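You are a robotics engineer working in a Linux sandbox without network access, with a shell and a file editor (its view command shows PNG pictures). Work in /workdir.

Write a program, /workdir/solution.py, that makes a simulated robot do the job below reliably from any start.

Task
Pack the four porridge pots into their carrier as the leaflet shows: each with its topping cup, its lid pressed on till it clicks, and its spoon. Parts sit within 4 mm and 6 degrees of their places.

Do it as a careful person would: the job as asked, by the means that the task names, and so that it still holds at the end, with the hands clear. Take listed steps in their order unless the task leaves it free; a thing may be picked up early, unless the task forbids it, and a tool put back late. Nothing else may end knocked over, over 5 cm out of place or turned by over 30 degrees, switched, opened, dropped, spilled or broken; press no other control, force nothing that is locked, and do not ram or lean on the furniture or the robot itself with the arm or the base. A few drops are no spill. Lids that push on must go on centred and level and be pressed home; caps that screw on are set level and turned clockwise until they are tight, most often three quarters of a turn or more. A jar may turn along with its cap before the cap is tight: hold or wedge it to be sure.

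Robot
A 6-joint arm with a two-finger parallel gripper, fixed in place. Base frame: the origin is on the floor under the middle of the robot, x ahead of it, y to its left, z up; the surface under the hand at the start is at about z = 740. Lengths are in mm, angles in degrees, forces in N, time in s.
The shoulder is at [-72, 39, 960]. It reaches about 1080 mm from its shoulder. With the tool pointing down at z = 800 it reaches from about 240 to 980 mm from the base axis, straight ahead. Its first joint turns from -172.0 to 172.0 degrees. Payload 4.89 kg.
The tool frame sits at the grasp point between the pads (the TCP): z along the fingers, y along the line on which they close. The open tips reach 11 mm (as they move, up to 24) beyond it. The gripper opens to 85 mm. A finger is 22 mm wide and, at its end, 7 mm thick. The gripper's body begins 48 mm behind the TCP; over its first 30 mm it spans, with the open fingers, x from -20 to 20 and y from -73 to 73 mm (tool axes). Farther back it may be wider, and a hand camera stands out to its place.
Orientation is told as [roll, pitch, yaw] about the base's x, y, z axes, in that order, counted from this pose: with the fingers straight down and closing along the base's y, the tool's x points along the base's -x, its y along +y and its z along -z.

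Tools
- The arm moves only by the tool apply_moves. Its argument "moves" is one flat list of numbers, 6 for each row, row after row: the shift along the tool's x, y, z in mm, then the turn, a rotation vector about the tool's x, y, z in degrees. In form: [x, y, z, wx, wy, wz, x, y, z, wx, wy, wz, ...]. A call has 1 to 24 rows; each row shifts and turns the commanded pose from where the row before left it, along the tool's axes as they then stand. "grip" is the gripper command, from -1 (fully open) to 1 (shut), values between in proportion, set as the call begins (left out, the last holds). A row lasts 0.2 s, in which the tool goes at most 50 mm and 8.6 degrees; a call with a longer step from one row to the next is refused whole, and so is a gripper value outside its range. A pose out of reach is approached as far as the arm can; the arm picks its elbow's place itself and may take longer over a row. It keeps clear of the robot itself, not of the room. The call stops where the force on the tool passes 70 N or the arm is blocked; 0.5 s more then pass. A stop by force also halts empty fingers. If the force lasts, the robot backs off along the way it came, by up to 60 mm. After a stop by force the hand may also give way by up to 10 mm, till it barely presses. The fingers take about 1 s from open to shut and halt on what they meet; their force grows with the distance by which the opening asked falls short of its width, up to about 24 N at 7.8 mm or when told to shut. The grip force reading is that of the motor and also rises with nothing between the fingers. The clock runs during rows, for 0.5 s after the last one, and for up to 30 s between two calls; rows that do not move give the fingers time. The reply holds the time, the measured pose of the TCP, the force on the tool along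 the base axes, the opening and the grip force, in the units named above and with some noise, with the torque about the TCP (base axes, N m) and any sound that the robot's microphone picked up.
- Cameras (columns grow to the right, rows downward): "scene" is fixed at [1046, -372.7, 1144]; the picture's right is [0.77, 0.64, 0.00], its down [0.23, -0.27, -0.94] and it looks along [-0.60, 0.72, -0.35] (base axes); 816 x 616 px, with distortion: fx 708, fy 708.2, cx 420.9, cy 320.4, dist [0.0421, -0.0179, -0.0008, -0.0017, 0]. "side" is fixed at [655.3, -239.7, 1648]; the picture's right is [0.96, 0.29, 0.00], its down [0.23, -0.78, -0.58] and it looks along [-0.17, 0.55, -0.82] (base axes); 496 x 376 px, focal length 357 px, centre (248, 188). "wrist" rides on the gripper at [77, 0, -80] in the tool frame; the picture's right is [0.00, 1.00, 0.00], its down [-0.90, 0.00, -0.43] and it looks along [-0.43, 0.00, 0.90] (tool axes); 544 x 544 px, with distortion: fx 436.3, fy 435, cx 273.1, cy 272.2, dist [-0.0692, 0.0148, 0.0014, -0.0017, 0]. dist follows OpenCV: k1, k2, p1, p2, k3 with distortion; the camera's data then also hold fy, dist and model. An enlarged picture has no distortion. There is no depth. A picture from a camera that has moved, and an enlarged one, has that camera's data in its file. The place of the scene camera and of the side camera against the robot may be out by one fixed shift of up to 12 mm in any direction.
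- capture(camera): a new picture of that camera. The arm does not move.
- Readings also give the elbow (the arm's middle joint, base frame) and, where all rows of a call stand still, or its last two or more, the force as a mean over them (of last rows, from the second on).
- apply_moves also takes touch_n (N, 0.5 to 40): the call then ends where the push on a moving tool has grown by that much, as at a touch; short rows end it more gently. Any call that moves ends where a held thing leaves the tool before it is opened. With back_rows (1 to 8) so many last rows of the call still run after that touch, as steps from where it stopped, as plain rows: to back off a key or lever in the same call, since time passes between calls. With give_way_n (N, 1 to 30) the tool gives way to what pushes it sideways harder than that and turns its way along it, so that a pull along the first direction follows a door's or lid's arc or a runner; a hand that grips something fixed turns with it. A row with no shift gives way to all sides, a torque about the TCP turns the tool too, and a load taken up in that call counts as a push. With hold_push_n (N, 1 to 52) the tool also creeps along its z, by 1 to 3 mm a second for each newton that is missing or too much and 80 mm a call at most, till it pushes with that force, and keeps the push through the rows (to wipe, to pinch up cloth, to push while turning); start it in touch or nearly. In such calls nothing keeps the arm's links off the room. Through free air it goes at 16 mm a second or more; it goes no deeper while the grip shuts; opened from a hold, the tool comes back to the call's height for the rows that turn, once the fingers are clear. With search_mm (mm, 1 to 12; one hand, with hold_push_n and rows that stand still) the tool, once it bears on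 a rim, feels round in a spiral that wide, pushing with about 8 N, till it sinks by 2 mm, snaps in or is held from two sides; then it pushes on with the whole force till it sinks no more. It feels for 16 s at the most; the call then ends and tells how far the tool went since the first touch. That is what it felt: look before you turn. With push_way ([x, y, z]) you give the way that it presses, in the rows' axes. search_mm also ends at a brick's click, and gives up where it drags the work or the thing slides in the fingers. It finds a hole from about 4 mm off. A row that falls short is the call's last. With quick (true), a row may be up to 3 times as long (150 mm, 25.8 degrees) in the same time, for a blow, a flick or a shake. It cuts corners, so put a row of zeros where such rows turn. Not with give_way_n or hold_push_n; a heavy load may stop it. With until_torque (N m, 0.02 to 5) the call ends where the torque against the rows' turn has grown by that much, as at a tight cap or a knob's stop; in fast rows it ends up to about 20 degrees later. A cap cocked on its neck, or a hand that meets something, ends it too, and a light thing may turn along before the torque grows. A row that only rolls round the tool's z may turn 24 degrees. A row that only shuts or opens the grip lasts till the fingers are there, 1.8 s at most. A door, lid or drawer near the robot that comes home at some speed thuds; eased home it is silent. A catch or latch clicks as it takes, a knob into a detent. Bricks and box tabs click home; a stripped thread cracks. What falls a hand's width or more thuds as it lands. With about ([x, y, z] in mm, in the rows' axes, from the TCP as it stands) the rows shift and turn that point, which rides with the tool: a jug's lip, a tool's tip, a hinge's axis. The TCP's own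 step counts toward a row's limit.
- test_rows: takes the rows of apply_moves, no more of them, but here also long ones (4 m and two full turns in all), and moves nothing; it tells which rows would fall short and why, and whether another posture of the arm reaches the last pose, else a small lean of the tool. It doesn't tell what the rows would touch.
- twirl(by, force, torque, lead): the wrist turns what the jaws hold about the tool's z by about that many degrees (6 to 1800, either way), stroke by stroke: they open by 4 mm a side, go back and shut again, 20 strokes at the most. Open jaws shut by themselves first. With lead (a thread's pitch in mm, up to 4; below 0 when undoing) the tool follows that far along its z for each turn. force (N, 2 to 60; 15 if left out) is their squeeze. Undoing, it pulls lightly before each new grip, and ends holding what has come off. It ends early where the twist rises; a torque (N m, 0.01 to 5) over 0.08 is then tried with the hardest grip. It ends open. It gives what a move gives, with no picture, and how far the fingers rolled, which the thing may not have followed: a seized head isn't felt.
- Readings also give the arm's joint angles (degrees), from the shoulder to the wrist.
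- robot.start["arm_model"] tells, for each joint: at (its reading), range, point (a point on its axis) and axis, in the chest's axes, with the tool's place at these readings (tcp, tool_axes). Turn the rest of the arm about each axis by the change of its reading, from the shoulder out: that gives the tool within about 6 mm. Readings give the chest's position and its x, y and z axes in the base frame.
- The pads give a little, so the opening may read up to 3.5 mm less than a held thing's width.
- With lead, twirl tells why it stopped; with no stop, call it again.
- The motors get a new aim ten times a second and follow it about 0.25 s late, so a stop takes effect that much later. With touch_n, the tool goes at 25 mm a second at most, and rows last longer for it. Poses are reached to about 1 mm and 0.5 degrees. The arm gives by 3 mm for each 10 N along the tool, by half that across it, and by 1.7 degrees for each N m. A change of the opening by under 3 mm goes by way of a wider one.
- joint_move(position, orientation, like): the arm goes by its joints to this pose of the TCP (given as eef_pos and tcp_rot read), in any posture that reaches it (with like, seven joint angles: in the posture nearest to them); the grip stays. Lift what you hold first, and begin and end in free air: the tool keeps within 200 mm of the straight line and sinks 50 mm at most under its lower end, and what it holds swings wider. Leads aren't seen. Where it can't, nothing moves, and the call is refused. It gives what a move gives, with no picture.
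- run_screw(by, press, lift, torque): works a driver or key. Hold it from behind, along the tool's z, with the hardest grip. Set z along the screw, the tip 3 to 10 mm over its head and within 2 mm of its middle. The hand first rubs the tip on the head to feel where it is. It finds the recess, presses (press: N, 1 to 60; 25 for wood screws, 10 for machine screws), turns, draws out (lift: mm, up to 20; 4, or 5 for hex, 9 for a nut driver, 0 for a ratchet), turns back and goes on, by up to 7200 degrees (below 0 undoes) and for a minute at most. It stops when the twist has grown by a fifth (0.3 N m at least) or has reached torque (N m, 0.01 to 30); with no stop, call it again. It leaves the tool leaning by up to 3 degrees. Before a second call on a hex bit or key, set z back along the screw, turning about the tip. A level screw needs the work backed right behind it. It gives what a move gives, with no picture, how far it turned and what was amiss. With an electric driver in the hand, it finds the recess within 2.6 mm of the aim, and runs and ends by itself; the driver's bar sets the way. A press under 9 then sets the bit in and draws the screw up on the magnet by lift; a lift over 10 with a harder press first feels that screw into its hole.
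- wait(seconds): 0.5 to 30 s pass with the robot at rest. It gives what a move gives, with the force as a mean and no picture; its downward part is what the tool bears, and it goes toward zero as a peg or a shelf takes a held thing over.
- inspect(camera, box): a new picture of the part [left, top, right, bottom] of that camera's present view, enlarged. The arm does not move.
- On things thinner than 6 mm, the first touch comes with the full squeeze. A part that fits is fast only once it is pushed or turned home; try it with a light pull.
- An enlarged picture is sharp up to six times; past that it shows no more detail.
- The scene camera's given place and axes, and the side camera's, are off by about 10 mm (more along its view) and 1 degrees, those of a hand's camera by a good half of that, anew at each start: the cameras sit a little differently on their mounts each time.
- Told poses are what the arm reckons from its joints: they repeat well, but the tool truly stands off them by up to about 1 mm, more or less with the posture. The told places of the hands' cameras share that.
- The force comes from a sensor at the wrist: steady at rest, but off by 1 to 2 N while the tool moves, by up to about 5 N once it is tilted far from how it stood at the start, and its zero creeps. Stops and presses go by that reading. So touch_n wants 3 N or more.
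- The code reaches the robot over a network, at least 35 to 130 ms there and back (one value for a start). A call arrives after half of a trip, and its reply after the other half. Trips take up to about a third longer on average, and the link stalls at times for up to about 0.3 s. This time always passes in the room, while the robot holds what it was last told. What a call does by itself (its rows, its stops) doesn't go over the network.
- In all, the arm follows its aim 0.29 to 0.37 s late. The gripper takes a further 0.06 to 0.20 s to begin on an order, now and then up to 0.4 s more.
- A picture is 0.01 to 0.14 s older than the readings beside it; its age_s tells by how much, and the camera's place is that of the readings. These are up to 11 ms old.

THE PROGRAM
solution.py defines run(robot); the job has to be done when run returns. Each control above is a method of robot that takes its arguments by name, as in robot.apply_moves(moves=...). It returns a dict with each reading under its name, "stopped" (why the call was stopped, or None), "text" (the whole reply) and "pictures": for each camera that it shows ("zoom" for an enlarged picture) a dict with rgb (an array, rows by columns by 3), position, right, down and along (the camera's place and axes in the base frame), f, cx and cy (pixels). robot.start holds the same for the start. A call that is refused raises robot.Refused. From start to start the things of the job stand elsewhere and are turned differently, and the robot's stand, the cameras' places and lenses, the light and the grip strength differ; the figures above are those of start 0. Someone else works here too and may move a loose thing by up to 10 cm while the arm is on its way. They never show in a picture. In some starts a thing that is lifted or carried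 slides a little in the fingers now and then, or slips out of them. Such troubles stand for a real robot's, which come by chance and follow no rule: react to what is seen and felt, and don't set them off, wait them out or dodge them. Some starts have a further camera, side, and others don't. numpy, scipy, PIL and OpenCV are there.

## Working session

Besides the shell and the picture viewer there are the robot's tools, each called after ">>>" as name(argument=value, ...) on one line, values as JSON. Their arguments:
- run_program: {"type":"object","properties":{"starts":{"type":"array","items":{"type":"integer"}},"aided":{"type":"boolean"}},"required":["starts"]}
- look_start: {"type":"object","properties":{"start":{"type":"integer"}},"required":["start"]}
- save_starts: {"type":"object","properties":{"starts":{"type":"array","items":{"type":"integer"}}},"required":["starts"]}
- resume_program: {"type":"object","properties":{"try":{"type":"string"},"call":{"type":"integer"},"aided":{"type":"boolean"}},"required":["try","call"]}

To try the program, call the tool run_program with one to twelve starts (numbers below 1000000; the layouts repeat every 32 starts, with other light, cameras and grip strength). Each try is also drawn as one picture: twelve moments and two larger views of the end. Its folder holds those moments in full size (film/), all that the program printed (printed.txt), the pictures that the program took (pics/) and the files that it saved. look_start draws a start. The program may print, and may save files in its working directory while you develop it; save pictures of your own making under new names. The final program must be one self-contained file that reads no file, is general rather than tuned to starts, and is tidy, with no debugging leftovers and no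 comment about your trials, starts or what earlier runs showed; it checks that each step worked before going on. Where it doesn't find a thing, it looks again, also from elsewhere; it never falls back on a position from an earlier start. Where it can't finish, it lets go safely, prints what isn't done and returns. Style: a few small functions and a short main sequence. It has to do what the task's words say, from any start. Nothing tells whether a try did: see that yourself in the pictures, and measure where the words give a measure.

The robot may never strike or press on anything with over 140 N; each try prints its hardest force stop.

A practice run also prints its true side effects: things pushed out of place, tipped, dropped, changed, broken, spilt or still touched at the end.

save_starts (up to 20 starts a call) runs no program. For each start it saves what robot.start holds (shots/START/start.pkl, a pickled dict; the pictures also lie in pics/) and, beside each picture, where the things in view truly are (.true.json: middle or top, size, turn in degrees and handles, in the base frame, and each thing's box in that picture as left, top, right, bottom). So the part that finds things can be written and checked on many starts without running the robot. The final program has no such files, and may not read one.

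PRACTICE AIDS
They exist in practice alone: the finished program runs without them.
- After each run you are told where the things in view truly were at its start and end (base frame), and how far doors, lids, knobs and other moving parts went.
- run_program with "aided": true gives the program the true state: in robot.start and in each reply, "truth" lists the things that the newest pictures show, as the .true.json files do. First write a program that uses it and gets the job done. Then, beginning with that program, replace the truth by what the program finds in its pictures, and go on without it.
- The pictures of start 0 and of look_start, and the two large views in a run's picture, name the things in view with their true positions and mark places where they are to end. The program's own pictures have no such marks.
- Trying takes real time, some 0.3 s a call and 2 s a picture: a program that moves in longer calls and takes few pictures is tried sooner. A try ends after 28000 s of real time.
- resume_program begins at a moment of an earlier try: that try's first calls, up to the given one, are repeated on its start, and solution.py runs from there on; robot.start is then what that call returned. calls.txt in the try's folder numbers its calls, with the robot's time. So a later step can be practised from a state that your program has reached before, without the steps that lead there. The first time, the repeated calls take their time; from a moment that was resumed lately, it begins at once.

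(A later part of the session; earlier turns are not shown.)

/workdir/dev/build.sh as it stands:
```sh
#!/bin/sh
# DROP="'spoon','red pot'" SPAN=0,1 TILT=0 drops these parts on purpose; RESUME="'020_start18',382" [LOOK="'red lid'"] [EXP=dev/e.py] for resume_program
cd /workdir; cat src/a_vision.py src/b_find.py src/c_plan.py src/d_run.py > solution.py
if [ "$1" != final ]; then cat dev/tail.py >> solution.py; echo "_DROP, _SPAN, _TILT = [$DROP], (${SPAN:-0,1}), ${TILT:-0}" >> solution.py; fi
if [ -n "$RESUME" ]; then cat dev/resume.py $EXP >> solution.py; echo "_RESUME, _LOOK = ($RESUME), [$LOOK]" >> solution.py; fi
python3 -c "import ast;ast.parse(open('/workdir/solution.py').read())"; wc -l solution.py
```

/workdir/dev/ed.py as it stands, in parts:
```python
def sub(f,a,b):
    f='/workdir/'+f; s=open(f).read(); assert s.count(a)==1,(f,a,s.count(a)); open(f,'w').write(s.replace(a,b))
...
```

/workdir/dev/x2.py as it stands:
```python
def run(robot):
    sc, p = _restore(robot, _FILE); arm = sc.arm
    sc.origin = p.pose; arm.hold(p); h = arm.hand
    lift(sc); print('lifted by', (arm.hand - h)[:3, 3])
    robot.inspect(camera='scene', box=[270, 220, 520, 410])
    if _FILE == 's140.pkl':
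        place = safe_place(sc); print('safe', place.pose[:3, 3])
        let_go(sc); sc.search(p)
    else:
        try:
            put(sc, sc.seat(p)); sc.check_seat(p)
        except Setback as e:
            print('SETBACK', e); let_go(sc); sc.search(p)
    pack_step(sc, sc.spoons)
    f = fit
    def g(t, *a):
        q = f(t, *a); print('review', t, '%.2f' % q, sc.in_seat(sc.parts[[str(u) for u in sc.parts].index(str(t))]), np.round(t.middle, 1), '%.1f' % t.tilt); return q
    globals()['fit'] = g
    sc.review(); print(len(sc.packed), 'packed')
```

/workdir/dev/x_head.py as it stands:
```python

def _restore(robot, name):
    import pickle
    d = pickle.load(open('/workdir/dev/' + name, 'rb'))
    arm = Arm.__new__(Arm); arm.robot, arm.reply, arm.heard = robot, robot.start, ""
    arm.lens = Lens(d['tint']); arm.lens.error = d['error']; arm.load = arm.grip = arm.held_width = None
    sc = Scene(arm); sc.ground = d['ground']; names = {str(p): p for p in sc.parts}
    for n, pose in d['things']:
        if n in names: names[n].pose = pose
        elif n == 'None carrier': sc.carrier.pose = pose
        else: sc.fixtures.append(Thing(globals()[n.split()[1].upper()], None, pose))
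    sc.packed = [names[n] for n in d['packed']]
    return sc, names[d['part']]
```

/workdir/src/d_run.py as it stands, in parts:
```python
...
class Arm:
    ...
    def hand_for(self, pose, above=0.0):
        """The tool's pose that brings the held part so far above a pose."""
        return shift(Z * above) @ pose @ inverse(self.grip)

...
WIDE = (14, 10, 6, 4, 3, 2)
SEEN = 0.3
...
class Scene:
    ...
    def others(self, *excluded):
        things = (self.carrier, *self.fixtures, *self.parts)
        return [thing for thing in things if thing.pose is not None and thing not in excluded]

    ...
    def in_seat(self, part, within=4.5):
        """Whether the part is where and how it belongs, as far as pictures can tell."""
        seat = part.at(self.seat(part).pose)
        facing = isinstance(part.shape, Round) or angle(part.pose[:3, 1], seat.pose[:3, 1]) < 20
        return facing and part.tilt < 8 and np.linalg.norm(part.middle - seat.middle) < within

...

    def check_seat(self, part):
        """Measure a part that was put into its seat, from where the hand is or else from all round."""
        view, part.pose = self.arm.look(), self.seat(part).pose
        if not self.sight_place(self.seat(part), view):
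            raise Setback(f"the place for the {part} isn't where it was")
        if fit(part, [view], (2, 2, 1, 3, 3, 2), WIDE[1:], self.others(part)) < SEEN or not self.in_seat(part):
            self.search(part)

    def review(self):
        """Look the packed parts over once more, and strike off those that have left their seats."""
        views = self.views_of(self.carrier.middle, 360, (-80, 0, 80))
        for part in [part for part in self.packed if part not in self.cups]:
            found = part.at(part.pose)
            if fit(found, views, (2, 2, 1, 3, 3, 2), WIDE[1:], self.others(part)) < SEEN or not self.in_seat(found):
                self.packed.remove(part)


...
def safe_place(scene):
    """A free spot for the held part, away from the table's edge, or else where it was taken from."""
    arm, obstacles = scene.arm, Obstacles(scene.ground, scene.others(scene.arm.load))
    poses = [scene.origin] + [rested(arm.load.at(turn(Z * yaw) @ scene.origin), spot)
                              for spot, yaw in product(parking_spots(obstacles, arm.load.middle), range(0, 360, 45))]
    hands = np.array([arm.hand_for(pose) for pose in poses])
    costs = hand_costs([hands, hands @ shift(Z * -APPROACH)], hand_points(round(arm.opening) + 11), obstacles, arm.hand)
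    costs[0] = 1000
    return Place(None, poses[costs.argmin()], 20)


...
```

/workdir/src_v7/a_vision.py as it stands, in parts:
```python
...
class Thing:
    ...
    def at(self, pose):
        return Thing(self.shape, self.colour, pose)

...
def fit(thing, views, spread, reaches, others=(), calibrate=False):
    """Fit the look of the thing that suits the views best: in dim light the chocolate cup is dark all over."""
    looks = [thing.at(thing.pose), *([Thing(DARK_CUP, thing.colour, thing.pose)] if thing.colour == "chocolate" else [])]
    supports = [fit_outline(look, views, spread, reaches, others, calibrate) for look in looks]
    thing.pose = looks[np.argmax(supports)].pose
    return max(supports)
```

>>> resume_program(try="042_start140", call=305)

```text
start 140: the program crashed; ended at 814 s after 76 calls; force stops 0; side effects: none; picture: runs/045_start140/film.png
truly, at the start (base frame, mm): pot carrier middle [650.0, 499.0, 756.0], turned -136.0 degrees; porridge pot middle [554.0, 870.0, 782.0], turned 78.0 degrees; hazelnut cup middle [575.0, 591.0, 754.0], turned 17.0 degrees; porridge spoon middle [340.0, 609.0, 804.0], turned -44.0 degrees; porridge pot middle [489.0, 778.0, 792.0], turned -43.0 degrees; chocolate cup middle [919.0, 185.0, 754.0], turned -90.0 degrees; porridge spoon middle [268.0, 679.0, 804.0], turned -44.0 degrees; porridge pot middle [431.0, 949.0, 787.0], turned -72.0 degrees; raspberry cup middle [213.0, 739.0, 760.0], turned 175.0 degrees; porridge spoon middle [708.0, 252.0, 804.0], turned -45.0 degrees; porridge pot middle [291.0, 843.0, 782.0], turned -71.0 degrees; banana cup middle [965.0, 347.0, 764.0], turned 37.0 degrees; porridge spoon middle [778.0, 182.0, 804.0], turned -45.0 degrees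; pot lid middle [616.0, 275.0, 750.0], turned -74.0 degrees; pot lid middle [827.0, 513.0, 750.0], turned -67.0 degrees; pot lid middle [774.0, 103.0, 750.0], turned 117.0 degrees
truly, at the end (base frame, mm): pot carrier middle [650.0, 499.0, 756.0], turned -136.0 degrees; porridge pot middle [744.0, 571.0, 796.0], turned 31.0 degrees; porridge spoon middle [709.0, 608.0, 803.0], turned -136.0 degrees; porridge pot middle [687.0, 517.0, 796.0], turned -68.0 degrees; porridge spoon middle [652.0, 553.0, 803.0], turned -136.0 degrees; porridge pot middle [631.0, 461.0, 796.0], turned -174.0 degrees; porridge spoon middle [595.0, 499.0, 803.0], turned -136.0 degrees; porridge pot middle [575.0, 407.0, 796.0], turned -107.0 degrees; porridge spoon middle [539.0, 445.0, 803.0], turned -137.0 degrees; pot lid middle [744.0, 571.0, 841.0], turned -30.0 degrees; pot lid middle [687.0, 517.0, 841.0], turned -83.0 degrees; pot lid middle [631.0, 461.0, 841.0], turned 161.0 degrees; pot lid middle [575.0, 407.0, 841.0], turned 82.0 degrees; spoon board middle [835.0, 308.0, 755.0], turned -45.0 degrees; porridge leaflet middle [874.0, 761.0, 873.0], turned -32.0 degrees
lifted by [13.1 -8.4 47. ]
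safe [690.21173356 372.83852806 742.01457129]
review red pot 0.66 True [744.2 572.1 795.4] 0.2
Traceback (most recent call last):
  File "solution.py", line 1575, in run
    sc.review(); print(len(sc.packed), 'packed')
    ~~~~~~~~~^^
  File "solution.py", line 1305, in review
    if fit(found, views, (2, 2, 1, 3, 3, 2), WIDE[1:], self.others(part)) < SEEN or not self.in_seat(found):
                                                                                        ~~~~~~~~~~~~^^^^^^^
  File "solution.py", line 1140, in in_seat
    seat = part.at(self.seat(part).pose)
                   ~~~~~~~~~^^^^^^
  File "solution.py", line 1131, in seat
    day, landmarks = self.parts.index(part) % 4, (self.carrier, *self.beneath(part))
                     ~~~~~~~~~~~~~~~~^^^^^^
ValueError: Thing(shape=<<run_path>.Round object at 0x7f869a280ec0>, colour='red', pose=array([[-7.19064863e-01,  6.94936963e-01, -2.88797401e-03,
         7.44333463e+02],
       [-6.94942963e-01, -7.19058465e-01,  3.03333328e-03,
         5.72010755e+02],
       [ 3.13532535e-05,  4.18814059e-03,  9.99991229e-01,
         7.52855058e+02],
       [ 0.00000000e+00,  0.00000000e+00,  0.00000000e+00,
         1.00000000e+00]])) is not in list
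```

```bash
cd /workdir/dev; cat > p42.py <<'EOF'
from ed import *
sub(D,'''            found = part.at(part.pose)
            if fit(found, views, (2, 2, 1, 3, 3, 2), WIDE[1:], self.others(part)) < SEEN or not self.in_seat(found):
''','''            if not self.seen_in_seat(part, views):
''')
sub(D,'''        if fit(part, [view], (2, 2, 1, 3, 3, 2), WIDE[1:], self.others(part)) < SEEN or not self.in_seat(part):
''','''        if not self.seen_in_seat(part, [view]):
''')
sub(D,'''    def check_seat(self, part):
''','''    def seen_in_seat(self, part, views):
        return fit(part, views, (2, 2, 1, 3, 3, 2), WIDE[1:], self.others(part)) > SEEN and self.in_seat(part)

    def check_seat(self, part):
''')
sub(D,'hands = np.array([arm.hand_for(pose) for pose in poses])','hands = np.array([arm.hand_for(pose, 4) for pose in poses])')
EOF
python3 p42.py; cd ..; cat src/a_vision.py src/b_find.py src/c_plan.py src/d_run.py dev/x_head.py dev/x2.py > solution.py; echo "_FILE='s140.pkl'" >> solution.py
```

```text
(no output)
```

>>> resume_program(try="042_start140", call=305)

```text
start 140: the program ran to its end; ended at 957 s after 139 calls; force stops 0; side effects: none; picture: runs/046_start140/film.png
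truly, at the start (base frame, mm): pot carrier middle [650.0, 499.0, 756.0], turned -136.0 degrees; porridge pot middle [554.0, 870.0, 782.0], turned 78.0 degrees; hazelnut cup middle [575.0, 591.0, 754.0], turned 17.0 degrees; porridge spoon middle [340.0, 609.0, 804.0], turned -44.0 degrees; porridge pot middle [489.0, 778.0, 792.0], turned -43.0 degrees; chocolate cup middle [919.0, 185.0, 754.0], turned -90.0 degrees; porridge spoon middle [268.0, 679.0, 804.0], turned -44.0 degrees; porridge pot middle [431.0, 949.0, 787.0], turned -72.0 degrees; raspberry cup middle [213.0, 739.0, 760.0], turned 175.0 degrees; porridge spoon middle [708.0, 252.0, 804.0], turned -45.0 degrees; porridge pot middle [291.0, 843.0, 782.0], turned -71.0 degrees; banana cup middle [965.0, 347.0, 764.0], turned 37.0 degrees; porridge spoon middle [778.0, 182.0, 804.0], turned -45.0 degrees; pot lid middle [616.0, 275.0, 750.0], turned -74.0 degrees; pot lid middle [827.0, 513.0, 750.0], turned -67.0 degrees; pot lid middle [774.0, 103.0, 750.0], turned 117.0 degrees
truly, at the end (base frame, mm): pot carrier middle [650.0, 499.0, 756.0], turned -136.0 degrees; porridge pot middle [744.0, 571.0, 796.0], turned 31.0 degrees; porridge spoon middle [709.0, 608.0, 803.0], turned -136.0 degrees; porridge pot middle [687.0, 517.0, 796.0], turned -68.0 degrees; porridge spoon middle [652.0, 553.0, 803.0], turned -136.0 degrees; porridge pot middle [631.0, 461.0, 796.0], turned -174.0 degrees; porridge spoon middle [596.0, 499.0, 803.0], turned -136.0 degrees; porridge pot middle [576.0, 407.0, 796.0], turned -107.0 degrees; porridge spoon middle [538.0, 446.0, 803.0], turned -135.0 degrees; pot lid middle [744.0, 571.0, 841.0], turned -30.0 degrees; pot lid middle [687.0, 517.0, 841.0], turned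 -83.0 degrees; pot lid middle [631.0, 461.0, 841.0], turned 161.0 degrees; pot lid middle [576.0, 407.0, 841.0], turned 82.0 degrees; spoon board middle [834.0, 308.0, 755.0], turned -45.0 degrees; porridge leaflet middle [874.0, 761.0, 873.0], turned -32.0 degrees
lifted by [13.1 -8.4 47. ]
safe [442.38683161 656.04049654 751.96360677]
Setback: the blue spoon slipped out of the fingers.
review red pot 0.66 True [744.  572.2 795.4] 0.4
review yellow pot 0.68 True [687.2 518.6 795.4] 0.9
review green pot 0.63 True [631.2 462.3 795.3] 0.3
review blue pot 0.66 True [575.6 408.4 795.5] 0.8
review red lid 0.68 True [743.7 572.3 840.9] 0.3
review yellow lid 0.71 True [687.3 518.9 840.9] 0.4
review green lid 0.70 True [631.2 462.4 840.8] 0.1
review blue lid 0.73 True [575.8 408.7 840.8] 0.4
review red spoon 0.75 True [707.4 610.4 803.4] 0.3
review yellow spoon 0.72 True [650.7 554.6 803.7] 0.6
review blue spoon 0.64 True [537.6 446.8 803.7] 3.4
review green spoon 0.69 True [595.1 500.6 803.4] 0.5
16 packed
```

```bash
cd /workdir; cat src/a_vision.py src/b_find.py src/c_plan.py src/d_run.py dev/x_head.py dev/x2.py > solution.py; echo "_FILE='s142.pkl'" >> solution.py; cp -r src src_v8
```

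```text
(no output)
```

>>> resume_program(try="042_start142", call=292)

```text
start 142: the program ran to its end; ended at 732 s after 55 calls; force stops 0; side effects: none; picture: runs/047_start142/film.png
truly, at the start (base frame, mm): pot carrier middle [488.0, 532.0, 756.0], turned 140.0 degrees; porridge pot middle [371.0, 387.0, 782.0], turned -94.0 degrees; hazelnut cup middle [98.0, 560.0, 754.0], turned -47.0 degrees; porridge spoon middle [177.0, 570.0, 804.0], turned -45.0 degrees; porridge pot middle [287.0, 701.0, 792.0], turned -135.0 degrees; chocolate cup middle [618.0, 77.0, 759.0], turned -113.0 degrees; porridge spoon middle [107.0, 641.0, 804.0], turned -45.0 degrees; porridge pot middle [266.0, 854.0, 792.0], turned 35.0 degrees; raspberry cup middle [242.0, 475.0, 754.0], turned 31.0 degrees; porridge spoon middle [531.0, 217.0, 804.0], turned -45.0 degrees; porridge pot middle [170.0, 776.0, 792.0], turned -26.0 degrees; banana cup middle [745.0, 394.0, 764.0], turned -12.0 degrees; porridge spoon middle [602.0, 146.0, 804.0], turned -45.0 degrees; pot lid middle [714.0, 127.0, 755.0], turned 166.0 degrees; pot lid middle [630.0, 238.0, 760.0], turned 23.0 degrees; pot lid middle [457.0, 310.0, 750.0], turned 139.0 degrees
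truly, at the end (base frame, mm): pot carrier middle [488.0, 532.0, 756.0], turned 140.0 degrees; porridge pot middle [568.0, 445.0, 796.0], turned -104.0 degrees; hazelnut cup middle [569.0, 445.0, 834.0], turned -98.0 degrees; porridge spoon middle [602.0, 484.0, 803.0], turned 140.0 degrees; porridge pot middle [510.0, 497.0, 796.0], turned 155.0 degrees; chocolate cup middle [510.0, 497.0, 834.0], turned -64.0 degrees; porridge spoon middle [544.0, 535.0, 803.0], turned 140.0 degrees; porridge pot middle [450.0, 546.0, 796.0], turned 5.0 degrees; raspberry cup middle [451.0, 545.0, 834.0], turned 21.0 degrees; porridge spoon middle [482.0, 584.0, 803.0], turned 140.0 degrees; porridge pot middle [391.0, 597.0, 796.0], turned -56.0 degrees; banana cup middle [392.0, 597.0, 834.0], turned 17.0 degrees; porridge spoon middle [423.0, 637.0, 803.0], turned 140.0 degrees; pot lid middle [568.0, 445.0, 841.0], turned -164.0 degrees; pot lid middle [510.0, 497.0, 841.0], turned 63.0 degrees; pot lid middle [450.0, 546.0, 841.0], turned 168.0 degrees
lifted by [-0.2 -0.2 35.2]
SETBACK the blue spoon slipped out of the fingers
review red pot 0.67 True [569.1 444.5 795.7] 1.1
review yellow pot 0.64 True [510.7 496.  795.3] 0.5
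review green pot 0.63 True [451.1 544.9 795.3] 0.2
review blue pot 0.69 True [391.6 595.9 795.1] 1.0
review red lid 0.73 True [569.2 444.7 840.7] 0.1
review yellow lid 0.71 True [510.8 496.1 840.7] 0.7
review green lid 0.73 True [451.1 545.1 840.6] 0.6
review blue lid 0.74 True [391.9 596.  840.4] 0.0
review red spoon 0.61 True [603.3 484.2 803.3] 0.8
review yellow spoon 0.64 True [545.1 534.5 803.2] 0.4
review green spoon 0.70 True [484.  584.2 803.1] 0.6
review blue spoon 0.64 True [424.1 636.8 803.2] 0.7
16 packed
```

View /workdir/runs/047_start142/film.png

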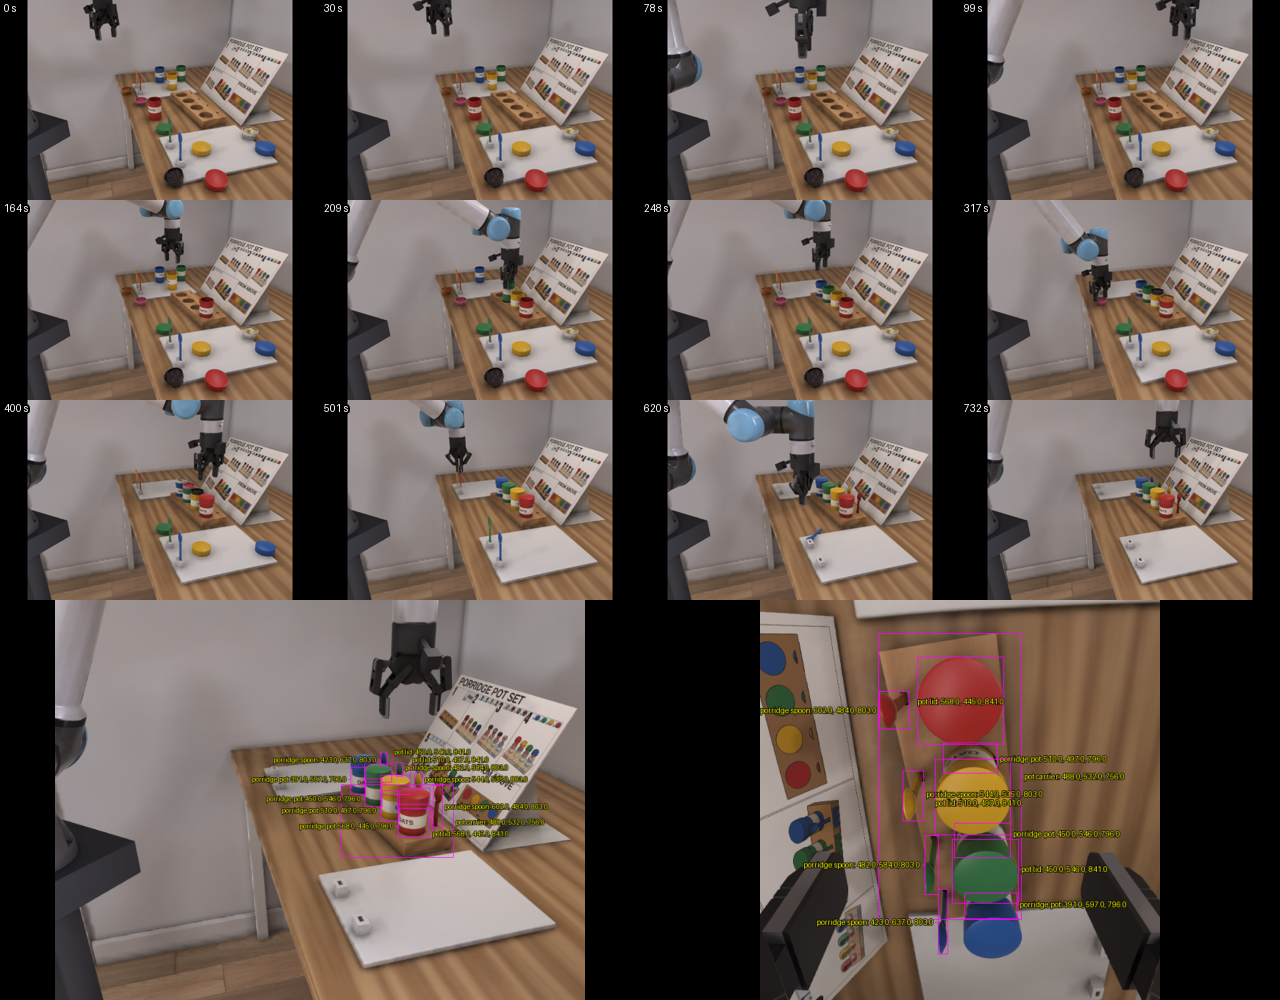

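```bash
cd /workdir; sh dev/build.sh final; rm -rf src_v8; cp -r src src_v8; cp solution.py src_v8/final.py; python3 -m pyflakes solution.py 2>/dev/null; awk 'length>130' solution.py | wc -l
```

```text
1545 solution.py
0
```

>>> run_program(starts=[152,153,154,155,156,157,158,159,160,161,162,163])

```text
start 152: the program ran to its end; ended at 1056 s after 486 calls; force stops 0; side effects: none; picture: runs/048_start152/film.png
truly, at the start (base frame, mm): pot carrier middle [341.0, 453.0, 756.0], turned 149.0 degrees; porridge pot middle [426.0, 610.0, 782.0], turned -98.0 degrees; hazelnut cup middle [178.0, 696.0, 764.0], turned -161.0 degrees; porridge spoon middle [105.0, 610.0, 804.0], turned -47.0 degrees; porridge pot middle [170.0, 821.0, 792.0], turned 29.0 degrees; chocolate cup middle [603.0, 472.0, 760.0], turned 176.0 degrees; porridge spoon middle [37.0, 683.0, 804.0], turned -47.0 degrees; porridge pot middle [204.0, 950.0, 783.0], turned 105.0 degrees; raspberry cup middle [24.0, 786.0, 759.0], turned -131.0 degrees; porridge spoon middle [493.0, 243.0, 804.0], turned -44.0 degrees; porridge pot middle [347.0, 866.0, 767.0], turned 124.0 degrees; banana cup middle [563.0, 576.0, 754.0], turned 171.0 degrees; porridge spoon middle [564.0, 173.0, 804.0], turned -44.0 degrees; pot lid middle [780.0, 431.0, 750.0], turned 104.0 degrees; pot lid middle [699.0, 167.0, 750.0], turned 16.0 degrees; pot lid middle [797.0, 321.0, 757.0], turned -44.0 degrees
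truly, at the end (base frame, mm): pot carrier middle [341.0, 453.0, 756.0], turned 149.0 degrees; porridge pot middle [433.0, 380.0, 796.0], turned -119.0 degrees; hazelnut cup middle [433.0, 380.0, 834.0], turned 163.0 degrees; porridge spoon middle [460.0, 423.0, 803.0], turned 148.0 degrees; porridge pot middle [366.0, 420.0, 796.0], turned -42.0 degrees; chocolate cup middle [366.0, 420.0, 834.0], turned -147.0 degrees; porridge spoon middle [393.0, 464.0, 803.0], turned 150.0 degrees; porridge pot middle [299.0, 461.0, 796.0], turned -11.0 degrees; raspberry cup middle [299.0, 462.0, 834.0], turned -173.0 degrees; porridge spoon middle [326.0, 505.0, 803.0], turned 149.0 degrees; porridge pot middle [233.0, 502.0, 796.0], turned 166.0 degrees; banana cup middle [233.0, 503.0, 834.0], turned -65.0 degrees; porridge spoon middle [261.0, 545.0, 803.0], turned 148.0 degrees; pot lid middle [433.0, 380.0, 841.0], turned 171.0 degrees; pot lid middle [366.0, 420.0, 841.0], turned 55.0 degrees; pot lid middle [299.0, 461.0, 841.0], turned -5.0 degrees
Setback: the hazelnut cup slipped out of the fingers.
Setback: the banana cup slipped out of the fingers.
Setback: the red spoon slipped out of the fingers.

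start 153: the program ran to its end; ended at 649 s after 313 calls; force stops 0; side effects: none; picture: runs/048_start153/film.png
truly, at the start (base frame, mm): pot carrier middle [392.0, 503.0, 756.0], turned -45.0 degrees; porridge pot middle [148.0, 673.0, 792.0], turned -169.0 degrees; hazelnut cup middle [265.0, 413.0, 754.0], turned 23.0 degrees; porridge spoon middle [93.0, 569.0, 804.0], turned -46.0 degrees; porridge pot middle [277.0, 884.0, 767.0], turned -59.0 degrees; chocolate cup middle [351.0, 369.0, 754.0], turned 72.0 degrees; porridge spoon middle [24.0, 642.0, 804.0], turned -46.0 degrees; porridge pot middle [57.0, 805.0, 787.0], turned 84.0 degrees; raspberry cup middle [168.0, 568.0, 764.0], turned -3.0 degrees; porridge spoon middle [460.0, 217.0, 804.0], turned -45.0 degrees; porridge pot middle [235.0, 735.0, 792.0], turned 52.0 degrees; banana cup middle [455.0, 304.0, 764.0], turned 123.0 degrees; porridge spoon middle [531.0, 146.0, 804.0], turned -45.0 degrees; pot lid middle [469.0, 587.0, 750.0], turned 102.0 degrees; pot lid middle [682.0, 215.0, 760.0], turned -22.0 degrees; pot lid middle [759.0, 357.0, 750.0], turned -68.0 degrees
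truly, at the end (base frame, mm): pot carrier middle [392.0, 503.0, 756.0], turned -45.0 degrees; porridge pot middle [319.0, 596.0, 796.0], turned 176.0 degrees; hazelnut cup middle [319.0, 596.0, 834.0], turned 28.0 degrees; porridge spoon middle [283.0, 559.0, 803.0], turned -46.0 degrees; porridge pot middle [376.0, 540.0, 796.0], turned 84.0 degrees; chocolate cup middle [376.0, 540.0, 834.0], turned 77.0 degrees; porridge spoon middle [338.0, 503.0, 803.0], turned -45.0 degrees; porridge pot middle [431.0, 485.0, 796.0], turned 40.0 degrees; raspberry cup middle [431.0, 485.0, 834.0], turned 22.0 degrees; porridge spoon middle [393.0, 448.0, 803.0], turned -45.0 degrees; porridge pot middle [485.0, 429.0, 796.0], turned 67.0 degrees; banana cup middle [485.0, 429.0, 834.0], turned 148.0 degrees; porridge spoon middle [448.0, 394.0, 803.0], turned -45.0 degrees; pot lid middle [319.0, 596.0, 841.0], turned 27.0 degrees; pot lid middle [376.0, 540.0, 841.0], turned 14.0 degrees; pot lid middle [431.0, 485.0, 841.0], turned 37.0 degrees

start 154: the program ran to its end; ended at 708 s after 331 calls; force stops 0; side effects: none; picture: runs/048_start154/film.png
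truly, at the start (base frame, mm): pot carrier middle [755.0, -286.0, 756.0], turned -134.0 degrees; porridge pot middle [759.0, 28.0, 782.0], turned 58.0 degrees; hazelnut cup middle [729.0, -167.0, 754.0], turned -138.0 degrees; porridge spoon middle [818.0, -1.0, 804.0], turned -135.0 degrees; porridge pot middle [964.0, -152.0, 792.0], turned 89.0 degrees; chocolate cup middle [421.0, -621.0, 754.0], turned 171.0 degrees; porridge spoon middle [889.0, 70.0, 804.0], turned -135.0 degrees; porridge pot middle [1039.0, -6.0, 792.0], turned -55.0 degrees; raspberry cup middle [977.0, 147.0, 754.0], turned -71.0 degrees; porridge spoon middle [445.0, -366.0, 804.0], turned -134.0 degrees; porridge pot middle [899.0, -74.0, 792.0], turned -52.0 degrees; banana cup middle [674.0, -93.0, 754.0], turned 137.0 degrees; porridge spoon middle [376.0, -438.0, 804.0], turned -134.0 degrees; pot lid middle [891.0, -314.0, 750.0], turned 62.0 degrees; pot lid middle [599.0, -265.0, 750.0], turned -7.0 degrees; pot lid middle [606.0, -685.0, 750.0], turned 38.0 degrees
truly, at the end (base frame, mm): pot carrier middle [755.0, -286.0, 756.0], turned -134.0 degrees; porridge pot middle [846.0, -211.0, 796.0], turned 44.0 degrees; hazelnut cup middle [846.0, -211.0, 834.0], turned -93.0 degrees; porridge spoon middle [809.0, -176.0, 803.0], turned -134.0 degrees; porridge pot middle [792.0, -268.0, 796.0], turned 106.0 degrees; chocolate cup middle [791.0, -268.0, 834.0], turned -153.0 degrees; porridge spoon middle [755.0, -232.0, 803.0], turned -134.0 degrees; porridge pot middle [738.0, -323.0, 796.0], turned -50.0 degrees; raspberry cup middle [738.0, -323.0, 834.0], turned -74.0 degrees; porridge spoon middle [700.0, -288.0, 803.0], turned -134.0 degrees; porridge pot middle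 [685.0, -380.0, 796.0], turned -76.0 degrees; banana cup middle [685.0, -380.0, 834.0], turned 124.0 degrees; porridge spoon middle [647.0, -345.0, 803.0], turned -135.0 degrees; pot lid middle [846.0, -211.0, 841.0], turned -22.0 degrees; pot lid middle [792.0, -268.0, 841.0], turned -1.0 degrees; pot lid middle [738.0, -323.0, 841.0], turned 63.0 degrees
Setback: the yellow pot wasn't between the fingers.

start 155: the program ran to its end; ended at 647 s after 309 calls; force stops 0; side effects: none; picture: runs/048_start155/film.png
truly, at the start (base frame, mm): pot carrier middle [500.0, 476.0, 756.0], turned -135.0 degrees; porridge pot middle [350.0, 523.0, 782.0], turned -62.0 degrees; hazelnut cup middle [76.0, 733.0, 754.0], turned 108.0 degrees; porridge spoon middle [248.0, 571.0, 804.0], turned -45.0 degrees; porridge pot middle [251.0, 848.0, 787.0], turned 152.0 degrees; chocolate cup middle [716.0, 49.0, 759.0], turned 63.0 degrees; porridge spoon middle [177.0, 641.0, 804.0], turned -45.0 degrees; porridge pot middle [370.0, 887.0, 782.0], turned -66.0 degrees; raspberry cup middle [428.0, 747.0, 764.0], turned 92.0 degrees; porridge spoon middle [601.0, 193.0, 804.0], turned -41.0 degrees; porridge pot middle [295.0, 630.0, 792.0], turned 171.0 degrees; banana cup middle [613.0, 267.0, 764.0], turned -25.0 degrees; porridge spoon middle [676.0, 127.0, 804.0], turned -41.0 degrees; pot lid middle [697.0, 341.0, 760.0], turned 111.0 degrees; pot lid middle [895.0, 255.0, 757.0], turned -17.0 degrees; pot lid middle [880.0, 412.0, 750.0], turned 10.0 degrees
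truly, at the end (base frame, mm): pot carrier middle [500.0, 476.0, 756.0], turned -135.0 degrees; porridge pot middle [593.0, 550.0, 796.0], turned -77.0 degrees; hazelnut cup middle [593.0, 550.0, 834.0], turned 63.0 degrees; porridge spoon middle [556.0, 586.0, 803.0], turned -135.0 degrees; porridge pot middle [538.0, 494.0, 796.0], turned 65.0 degrees; chocolate cup middle [538.0, 494.0, 834.0], turned -161.0 degrees; porridge spoon middle [502.0, 532.0, 803.0], turned -135.0 degrees; porridge pot middle [482.0, 439.0, 796.0], turned -91.0 degrees; raspberry cup middle [482.0, 439.0, 834.0], turned 62.0 degrees; porridge spoon middle [446.0, 476.0, 803.0], turned -134.0 degrees; porridge pot middle [426.0, 384.0, 796.0], turned 147.0 degrees; banana cup middle [426.0, 385.0, 834.0], turned -10.0 degrees; porridge spoon middle [391.0, 419.0, 803.0], turned -135.0 degrees; pot lid middle [593.0, 550.0, 841.0], turned 126.0 degrees; pot lid middle [538.0, 494.0, 841.0], turned 67.0 degrees; pot lid middle [482.0, 439.0, 841.0], turned 33.0 degrees

start 156: the program ran to its end; ended at 608 s after 309 calls; force stops 0; side effects: none; picture: runs/048_start156/film.png
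truly, at the start (base frame, mm): pot carrier middle [463.0, 503.0, 756.0], turned -45.0 degrees; porridge pot middle [114.0, 548.0, 782.0], turned 8.0 degrees; hazelnut cup middle [311.0, 350.0, 754.0], turned -82.0 degrees; porridge spoon middle [177.0, 570.0, 804.0], turned -45.0 degrees; porridge pot middle [325.0, 486.0, 782.0], turned -34.0 degrees; chocolate cup middle [839.0, 371.0, 754.0], turned -134.0 degrees; porridge spoon middle [107.0, 641.0, 804.0], turned -45.0 degrees; porridge pot middle [306.0, 873.0, 782.0], turned -111.0 degrees; raspberry cup middle [220.0, 496.0, 760.0], turned -28.0 degrees; porridge spoon middle [531.0, 217.0, 804.0], turned -45.0 degrees; porridge pot middle [228.0, 753.0, 792.0], turned 172.0 degrees; banana cup middle [389.0, 402.0, 754.0], turned -113.0 degrees; porridge spoon middle [602.0, 146.0, 804.0], turned -45.0 degrees; pot lid middle [668.0, 375.0, 760.0], turned 58.0 degrees; pot lid middle [593.0, 266.0, 760.0], turned 155.0 degrees; pot lid middle [730.0, 130.0, 750.0], turned 134.0 degrees
truly, at the end (base frame, mm): pot carrier middle [463.0, 503.0, 756.0], turned -45.0 degrees; porridge pot middle [391.0, 597.0, 796.0], turned 12.0 degrees; hazelnut cup middle [390.0, 597.0, 834.0], turned -67.0 degrees; porridge spoon middle [353.0, 560.0, 803.0], turned -45.0 degrees; porridge pot middle [446.0, 541.0, 796.0], turned 1.0 degrees; chocolate cup middle [446.0, 540.0, 834.0], turned -109.0 degrees; porridge spoon middle [410.0, 504.0, 803.0], turned -45.0 degrees; porridge pot middle [500.0, 486.0, 796.0], turned -126.0 degrees; raspberry cup middle [500.0, 486.0, 834.0], turned -44.0 degrees; porridge spoon middle [463.0, 449.0, 803.0], turned -45.0 degrees; porridge pot middle [556.0, 429.0, 796.0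], turned 138.0 degrees; banana cup middle [556.0, 429.0, 834.0], turned -118.0 degrees; porridge spoon middle [519.0, 394.0, 803.0], turned -45.0 degrees; pot lid middle [391.0, 597.0, 841.0], turned 81.0 degrees; pot lid middle [446.0, 541.0, 841.0], turned -100.0 degrees; pot lid middle [500.0, 486.0, 841.0], turned 100.0 degrees

start 157: the program ran to its end; ended at 650 s after 317 calls; force stops 0; side effects: none; picture: runs/048_start157/film.png
truly, at the start (base frame, mm): pot carrier middle [534.0, 432.0, 756.0], turned -45.0 degrees; porridge pot middle [607.0, 503.0, 782.0], turned -68.0 degrees; hazelnut cup middle [161.0, 693.0, 759.0], turned 170.0 degrees; porridge spoon middle [241.0, 509.0, 804.0], turned -45.0 degrees; porridge pot middle [479.0, 740.0, 782.0], turned -126.0 degrees; chocolate cup middle [859.0, 353.0, 754.0], turned -143.0 degrees; porridge spoon middle [170.0, 579.0, 804.0], turned -45.0 degrees; porridge pot middle [294.0, 710.0, 792.0], turned 172.0 degrees; raspberry cup middle [260.0, 372.0, 754.0], turned 17.0 degrees; porridge spoon middle [596.0, 139.0, 804.0], turned -44.0 degrees; porridge pot middle [499.0, 633.0, 782.0], turned 77.0 degrees; banana cup middle [413.0, 261.0, 754.0], turned -91.0 degrees; porridge spoon middle [668.0, 70.0, 804.0], turned -44.0 degrees; pot lid middle [682.0, 453.0, 750.0], turned 47.0 degrees; pot lid middle [747.0, 7.0, 750.0], turned 150.0 degrees; pot lid middle [702.0, 260.0, 760.0], turned 41.0 degrees
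truly, at the end (base frame, mm): pot carrier middle [534.0, 432.0, 756.0], turned -45.0 degrees; porridge pot middle [460.0, 525.0, 796.0], turned -53.0 degrees; hazelnut cup middle [460.0, 526.0, 834.0], turned 135.0 degrees; porridge spoon middle [425.0, 488.0, 803.0], turned -45.0 degrees; porridge pot middle [515.0, 470.0, 796.0], turned -101.0 degrees; chocolate cup middle [515.0, 471.0, 834.0], turned -128.0 degrees; porridge spoon middle [480.0, 435.0, 803.0], turned -45.0 degrees; porridge pot middle [571.0, 414.0, 796.0], turned 146.0 degrees; raspberry cup middle [571.0, 414.0, 834.0], turned -7.0 degrees; porridge spoon middle [534.0, 378.0, 803.0], turned -45.0 degrees; porridge pot middle [627.0, 360.0, 796.0], turned 61.0 degrees; banana cup middle [627.0, 361.0, 834.0], turned -97.0 degrees; porridge spoon middle [593.0, 319.0, 803.0], turned -46.0 degrees; pot lid middle [460.0, 525.0, 841.0], turned -88.0 degrees; pot lid middle [515.0, 470.0, 841.0], turned 115.0 degrees; pot lid middle [571.0, 414.0, 841.0], turned 66.0 degrees

start 158: the program ran to its end; ended at 778 s after 369 calls; force stops 0; side effects: none; picture: runs/048_start158/film.png
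truly, at the start (base frame, mm): pot carrier middle [603.0, 446.0, 756.0], turned 41.0 degrees; porridge pot middle [457.0, 472.0, 782.0], turned 103.0 degrees; hazelnut cup middle [257.0, 855.0, 754.0], turned -151.0 degrees; porridge spoon middle [283.0, 606.0, 804.0], turned -45.0 degrees; porridge pot middle [472.0, 904.0, 767.0], turned 147.0 degrees; chocolate cup middle [764.0, 83.0, 754.0], turned -135.0 degrees; porridge spoon middle [213.0, 677.0, 804.0], turned -45.0 degrees; porridge pot middle [386.0, 689.0, 792.0], turned 161.0 degrees; raspberry cup middle [254.0, 561.0, 754.0], turned -110.0 degrees; porridge spoon middle [637.0, 234.0, 804.0], turned -41.0 degrees; porridge pot middle [413.0, 532.0, 767.0], turned 46.0 degrees; banana cup middle [963.0, 536.0, 754.0], turned -36.0 degrees; porridge spoon middle [713.0, 169.0, 804.0], turned -41.0 degrees; pot lid middle [768.0, 216.0, 760.0], turned -128.0 degrees; pot lid middle [684.0, 329.0, 760.0], turned 93.0 degrees; pot lid middle [944.0, 283.0, 750.0], turned -76.0 degrees
truly, at the end (base frame, mm): pot carrier middle [603.0, 446.0, 756.0], turned 41.0 degrees; porridge pot middle [506.0, 381.0, 796.0], turned 94.0 degrees; hazelnut cup middle [506.0, 382.0, 834.0], turned 171.0 degrees; porridge spoon middle [540.0, 342.0, 803.0], turned 41.0 degrees; porridge pot middle [564.0, 431.0, 796.0], turned -120.0 degrees; chocolate cup middle [564.0, 431.0, 834.0], turned -114.0 degrees; porridge spoon middle [599.0, 392.0, 803.0], turned 42.0 degrees; porridge pot middle [624.0, 483.0, 796.0], turned 133.0 degrees; raspberry cup middle [624.0, 483.0, 834.0], turned 132.0 degrees; porridge spoon middle [658.0, 443.0, 803.0], turned 42.0 degrees; porridge pot middle [682.0, 534.0, 796.0],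 turned 105.0 degrees; banana cup middle [683.0, 535.0, 834.0], turned -21.0 degrees; porridge spoon middle [716.0, 495.0, 803.0], turned 42.0 degrees; pot lid middle [506.0, 381.0, 841.0], turned -136.0 degrees; pot lid middle [564.0, 431.0, 841.0], turned 84.0 degrees; pot lid middle [624.0, 483.0, 841.0], turned -134.0 degrees

start 159: the program ran to its end; ended at 579 s after 280 calls; force stops 0; side effects: none; picture: runs/048_start159/film.png
truly, at the start (base frame, mm): pot carrier middle [375.0, 489.0, 756.0], turned -36.0 degrees; porridge pot middle [312.0, 865.0, 787.0], turned -31.0 degrees; hazelnut cup middle [-29.0, 712.0, 754.0], turned -42.0 degrees; porridge spoon middle [142.0, 606.0, 804.0], turned -45.0 degrees; porridge pot middle [36.0, 783.0, 782.0], turned 173.0 degrees; chocolate cup middle [762.0, 245.0, 754.0], turned -46.0 degrees; porridge spoon middle [71.0, 677.0, 804.0], turned -45.0 degrees; porridge pot middle [154.0, 891.0, 787.0], turned -54.0 degrees; raspberry cup middle [294.0, 970.0, 754.0], turned -168.0 degrees; porridge spoon middle [498.0, 252.0, 804.0], turned -46.0 degrees; porridge pot middle [474.0, 637.0, 782.0], turned -48.0 degrees; banana cup middle [405.0, 272.0, 754.0], turned 141.0 degrees; porridge spoon middle [568.0, 181.0, 804.0], turned -46.0 degrees; pot lid middle [667.0, 467.0, 760.0], turned 70.0 degrees; pot lid middle [666.0, 162.0, 757.0], turned -142.0 degrees; pot lid middle [612.0, 294.0, 760.0], turned 36.0 degrees
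truly, at the end (base frame, mm): pot carrier middle [375.0, 489.0, 756.0], turned -36.0 degrees; porridge pot middle [289.0, 569.0, 796.0], turned -15.0 degrees; hazelnut cup middle [289.0, 569.0, 834.0], turned -48.0 degrees; porridge spoon middle [257.0, 527.0, 803.0], turned -36.0 degrees; porridge pot middle [352.0, 524.0, 796.0], turned -173.0 degrees; chocolate cup middle [352.0, 523.0, 834.0], turned -11.0 degrees; porridge spoon middle [322.0, 481.0, 803.0], turned -36.0 degrees; porridge pot middle [414.0, 478.0, 796.0], turned -40.0 degrees; raspberry cup middle [415.0, 478.0, 834.0], turned -173.0 degrees; porridge spoon middle [385.0, 436.0, 803.0], turned -36.0 degrees; porridge pot middle [478.0, 433.0, 796.0], turned -63.0 degrees; banana cup middle [478.0, 434.0, 834.0], turned 135.0 degrees; porridge spoon middle [448.0, 390.0, 803.0], turned -36.0 degrees; pot lid middle [289.0, 569.0, 841.0], turned 93.0 degrees; pot lid middle [352.0, 524.0, 841.0], turned -98.0 degrees; pot lid middle [414.0, 478.0, 841.0], turned 50.0 degrees

start 160: the program ran to its end; ended at 664 s after 317 calls; force stops 0; side effects: none; picture: runs/048_start160/film.png
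truly, at the start (base frame, mm): pot carrier middle [468.0, 471.0, 756.0], turned -141.0 degrees; porridge pot middle [411.0, 818.0, 782.0], turned -1.0 degrees; hazelnut cup middle [193.0, 484.0, 754.0], turned -139.0 degrees; porridge spoon middle [252.0, 517.0, 804.0], turned -46.0 degrees; porridge pot middle [283.0, 821.0, 782.0], turned -155.0 degrees; chocolate cup middle [619.0, 330.0, 754.0], turned -138.0 degrees; porridge spoon middle [183.0, 589.0, 804.0], turned -46.0 degrees; porridge pot middle [179.0, 673.0, 792.0], turned -141.0 degrees; raspberry cup middle [105.0, 566.0, 754.0], turned -164.0 degrees; porridge spoon middle [606.0, 143.0, 804.0], turned -48.0 degrees; porridge pot middle [359.0, 661.0, 792.0], turned -136.0 degrees; banana cup middle [449.0, 243.0, 754.0], turned -139.0 degrees; porridge spoon middle [672.0, 68.0, 804.0], turned -48.0 degrees; pot lid middle [577.0, 248.0, 750.0], turned 70.0 degrees; pot lid middle [779.0, 42.0, 756.0], turned -120.0 degrees; pot lid middle [777.0, 250.0, 760.0], turned 55.0 degrees
truly, at the end (base frame, mm): pot carrier middle [468.0, 471.0, 756.0], turned -141.0 degrees; porridge pot middle [569.0, 534.0, 796.0], turned -35.0 degrees; hazelnut cup middle [569.0, 534.0, 834.0], turned -169.0 degrees; porridge spoon middle [536.0, 573.0, 803.0], turned -142.0 degrees; porridge pot middle [507.0, 485.0, 796.0], turned 173.0 degrees; chocolate cup middle [507.0, 485.0, 834.0], turned -120.0 degrees; porridge spoon middle [476.0, 525.0, 803.0], turned -143.0 degrees; porridge pot middle [447.0, 435.0, 796.0], turned -172.0 degrees; raspberry cup middle [448.0, 435.0, 834.0], turned -175.0 degrees; porridge spoon middle [414.0, 475.0, 803.0], turned -141.0 degrees; porridge pot middle [386.0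, 386.0, 796.0], turned -157.0 degrees; banana cup middle [386.0, 386.0, 834.0], turned -120.0 degrees; porridge spoon middle [354.0, 427.0, 803.0], turned -141.0 degrees; pot lid middle [569.0, 534.0, 841.0], turned 169.0 degrees; pot lid middle [507.0, 485.0, 841.0], turned -71.0 degrees; pot lid middle [447.0, 435.0, 841.0], turned 83.0 degrees
Setback: the red pot slipped out of the fingers.

start 161: the program ran to its end; ended at 653 s after 325 calls; force stops 0; side effects: none; picture: runs/048_start161/film.png
truly, at the start (base frame, mm): pot carrier middle [583.0, 562.0, 756.0], turned 49.0 degrees; porridge pot middle [348.0, 791.0, 792.0], turned -151.0 degrees; hazelnut cup middle [481.0, 773.0, 764.0], turned -135.0 degrees; porridge spoon middle [297.0, 644.0, 804.0], turned -39.0 degrees; porridge pot middle [260.0, 850.0, 792.0], turned 150.0 degrees; chocolate cup middle [837.0, 220.0, 764.0], turned -131.0 degrees; porridge spoon middle [219.0, 707.0, 804.0], turned -39.0 degrees; porridge pot middle [314.0, 971.0, 787.0], turned -104.0 degrees; raspberry cup middle [386.0, 885.0, 764.0], turned -3.0 degrees; porridge spoon middle [683.0, 276.0, 804.0], turned -47.0 degrees; porridge pot middle [472.0, 622.0, 782.0], turned 35.0 degrees; banana cup middle [582.0, 361.0, 754.0], turned -151.0 degrees; porridge spoon middle [752.0, 203.0, 804.0], turned -47.0 degrees; pot lid middle [690.0, 426.0, 750.0], turned -164.0 degrees; pot lid middle [772.0, 130.0, 755.0], turned -94.0 degrees; pot lid middle [955.0, 482.0, 750.0], turned 160.0 degrees
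truly, at the end (base frame, mm): pot carrier middle [583.0, 562.0, 756.0], turned 49.0 degrees; porridge pot middle [496.0, 483.0, 796.0], turned -173.0 degrees; hazelnut cup middle [496.0, 483.0, 834.0], turned -146.0 degrees; porridge spoon middle [536.0, 449.0, 803.0], turned 50.0 degrees; porridge pot middle [547.0, 542.0, 796.0], turned 121.0 degrees; chocolate cup middle [547.0, 542.0, 834.0], turned -102.0 degrees; porridge spoon middle [587.0, 509.0, 803.0], turned 49.0 degrees; porridge pot middle [599.0, 601.0, 796.0], turned -104.0 degrees; raspberry cup middle [599.0, 601.0, 834.0], turned 17.0 degrees; porridge spoon middle [638.0, 568.0, 803.0], turned 49.0 degrees; porridge pot middle [649.0, 661.0, 796.0], turned 35.0 degrees; banana cup middle [649.0, 661.0, 834.0], turned -131.0 degrees; porridge spoon middle [688.0, 626.0, 803.0], turned 50.0 degrees; pot lid middle [496.0, 483.0, 841.0], turned 166.0 degrees; pot lid middle [547.0, 542.0, 841.0], turned -56.0 degrees; pot lid middle [599.0, 601.0, 841.0], turned -131.0 degrees

start 162: the program ran to its end; ended at 726 s after 351 calls; force stops 0; side effects: none; picture: runs/048_start162/film.png
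truly, at the start (base frame, mm): pot carrier middle [550.0, 537.0, 756.0], turned 22.0 degrees; porridge pot middle [231.0, 542.0, 782.0], turned -167.0 degrees; hazelnut cup middle [232.0, 800.0, 764.0], turned 6.0 degrees; porridge spoon middle [216.0, 648.0, 804.0], turned -52.0 degrees; porridge pot middle [224.0, 962.0, 767.0], turned -141.0 degrees; chocolate cup middle [749.0, 234.0, 764.0], turned 70.0 degrees; porridge spoon middle [154.0, 726.0, 804.0], turned -52.0 degrees; porridge pot middle [386.0, 920.0, 787.0], turned -156.0 degrees; raspberry cup middle [424.0, 652.0, 754.0], turned -127.0 degrees; porridge spoon middle [602.0, 288.0, 804.0], turned -45.0 degrees; porridge pot middle [390.0, 747.0, 792.0], turned -8.0 degrees; banana cup middle [698.0, 446.0, 764.0], turned 104.0 degrees; porridge spoon middle [672.0, 217.0, 804.0], turned -45.0 degrees; pot lid middle [913.0, 324.0, 755.0], turned -86.0 degrees; pot lid middle [786.0, 505.0, 759.0], turned -63.0 degrees; pot lid middle [841.0, 409.0, 760.0], turned -166.0 degrees
truly, at the end (base frame, mm): pot carrier middle [550.0, 537.0, 756.0], turned 22.0 degrees; porridge pot middle [437.0, 506.0, 796.0], turned 175.0 degrees; hazelnut cup middle [437.0, 506.0, 834.0], turned -22.0 degrees; porridge spoon middle [456.0, 459.0, 803.0], turned 22.0 degrees; porridge pot middle [509.0, 538.0, 796.0], turned -58.0 degrees; chocolate cup middle [510.0, 537.0, 834.0], turned 93.0 degrees; porridge spoon middle [527.0, 488.0, 803.0], turned 22.0 degrees; porridge pot middle [581.0, 565.0, 796.0], turned -159.0 degrees; raspberry cup middle [581.0, 565.0, 834.0], turned -135.0 degrees; porridge spoon middle [600.0, 516.0, 803.0], turned 22.0 degrees; porridge pot middle [653.0, 595.0, 796.0],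 turned -27.0 degrees; banana cup middle [653.0, 595.0, 834.0], turned 116.0 degrees; porridge spoon middle [672.0, 545.0, 803.0], turned 22.0 degrees; pot lid middle [437.0, 506.0, 841.0], turned 96.0 degrees; pot lid middle [509.0, 538.0, 841.0], turned 49.0 degrees; pot lid middle [581.0, 565.0, 841.0], turned -144.0 degrees

start 163: the program ran to its end; ended at 573 s after 294 calls; force stops 0; side effects: none; picture: runs/048_start163/film.png
truly, at the start (base frame, mm): pot carrier middle [463.0, 644.0, 756.0], turned -45.0 degrees; porridge pot middle [280.0, 904.0, 792.0], turned -32.0 degrees; hazelnut cup middle [404.0, 852.0, 764.0], turned 145.0 degrees; porridge spoon middle [177.0, 712.0, 804.0], turned -45.0 degrees; porridge pot middle [306.0, 637.0, 782.0], turned -115.0 degrees; chocolate cup middle [450.0, 487.0, 754.0], turned 12.0 degrees; porridge spoon middle [106.0, 783.0, 804.0], turned -45.0 degrees; porridge pot middle [243.0, 733.0, 792.0], turned -69.0 degrees; raspberry cup middle [99.0, 913.0, 754.0], turned 147.0 degrees; porridge spoon middle [517.0, 336.0, 804.0], turned -50.0 degrees; porridge pot middle [354.0, 984.0, 782.0], turned -126.0 degrees; banana cup middle [357.0, 567.0, 754.0], turned -28.0 degrees; porridge spoon middle [582.0, 260.0, 804.0], turned -50.0 degrees; pot lid middle [579.0, 702.0, 750.0], turned -83.0 degrees; pot lid middle [645.0, 303.0, 760.0], turned 69.0 degrees; pot lid middle [782.0, 447.0, 760.0], turned -106.0 degrees
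truly, at the end (base frame, mm): pot carrier middle [463.0, 644.0, 756.0], turned -45.0 degrees; porridge pot middle [391.0, 737.0, 796.0], turned -47.0 degrees; hazelnut cup middle [391.0, 737.0, 834.0], turned 149.0 degrees; porridge spoon middle [354.0, 700.0, 803.0], turned -45.0 degrees; porridge pot middle [446.0, 683.0, 796.0], turned -91.0 degrees; chocolate cup middle [446.0, 683.0, 834.0], turned 27.0 degrees; porridge spoon middle [409.0, 645.0, 803.0], turned -45.0 degrees; porridge pot middle [501.0, 627.0, 796.0], turned -44.0 degrees; raspberry cup middle [501.0, 627.0, 834.0], turned 121.0 degrees; porridge spoon middle [465.0, 590.0, 803.0], turned -45.0 degrees; porridge pot middle [555.0, 571.0, 796.0], turned -111.0 degrees; banana cup middle [556.0, 571.0, 834.0], turned -34.0 degrees; porridge spoon middle [519.0, 536.0, 803.0], turned -45.0 degrees; pot lid middle [391.0, 737.0, 841.0], turned -138.0 degrees; pot lid middle [446.0, 683.0, 841.0], turned 104.0 degrees; pot lid middle [501.0, 627.0, 841.0], turned -91.0 degrees
```

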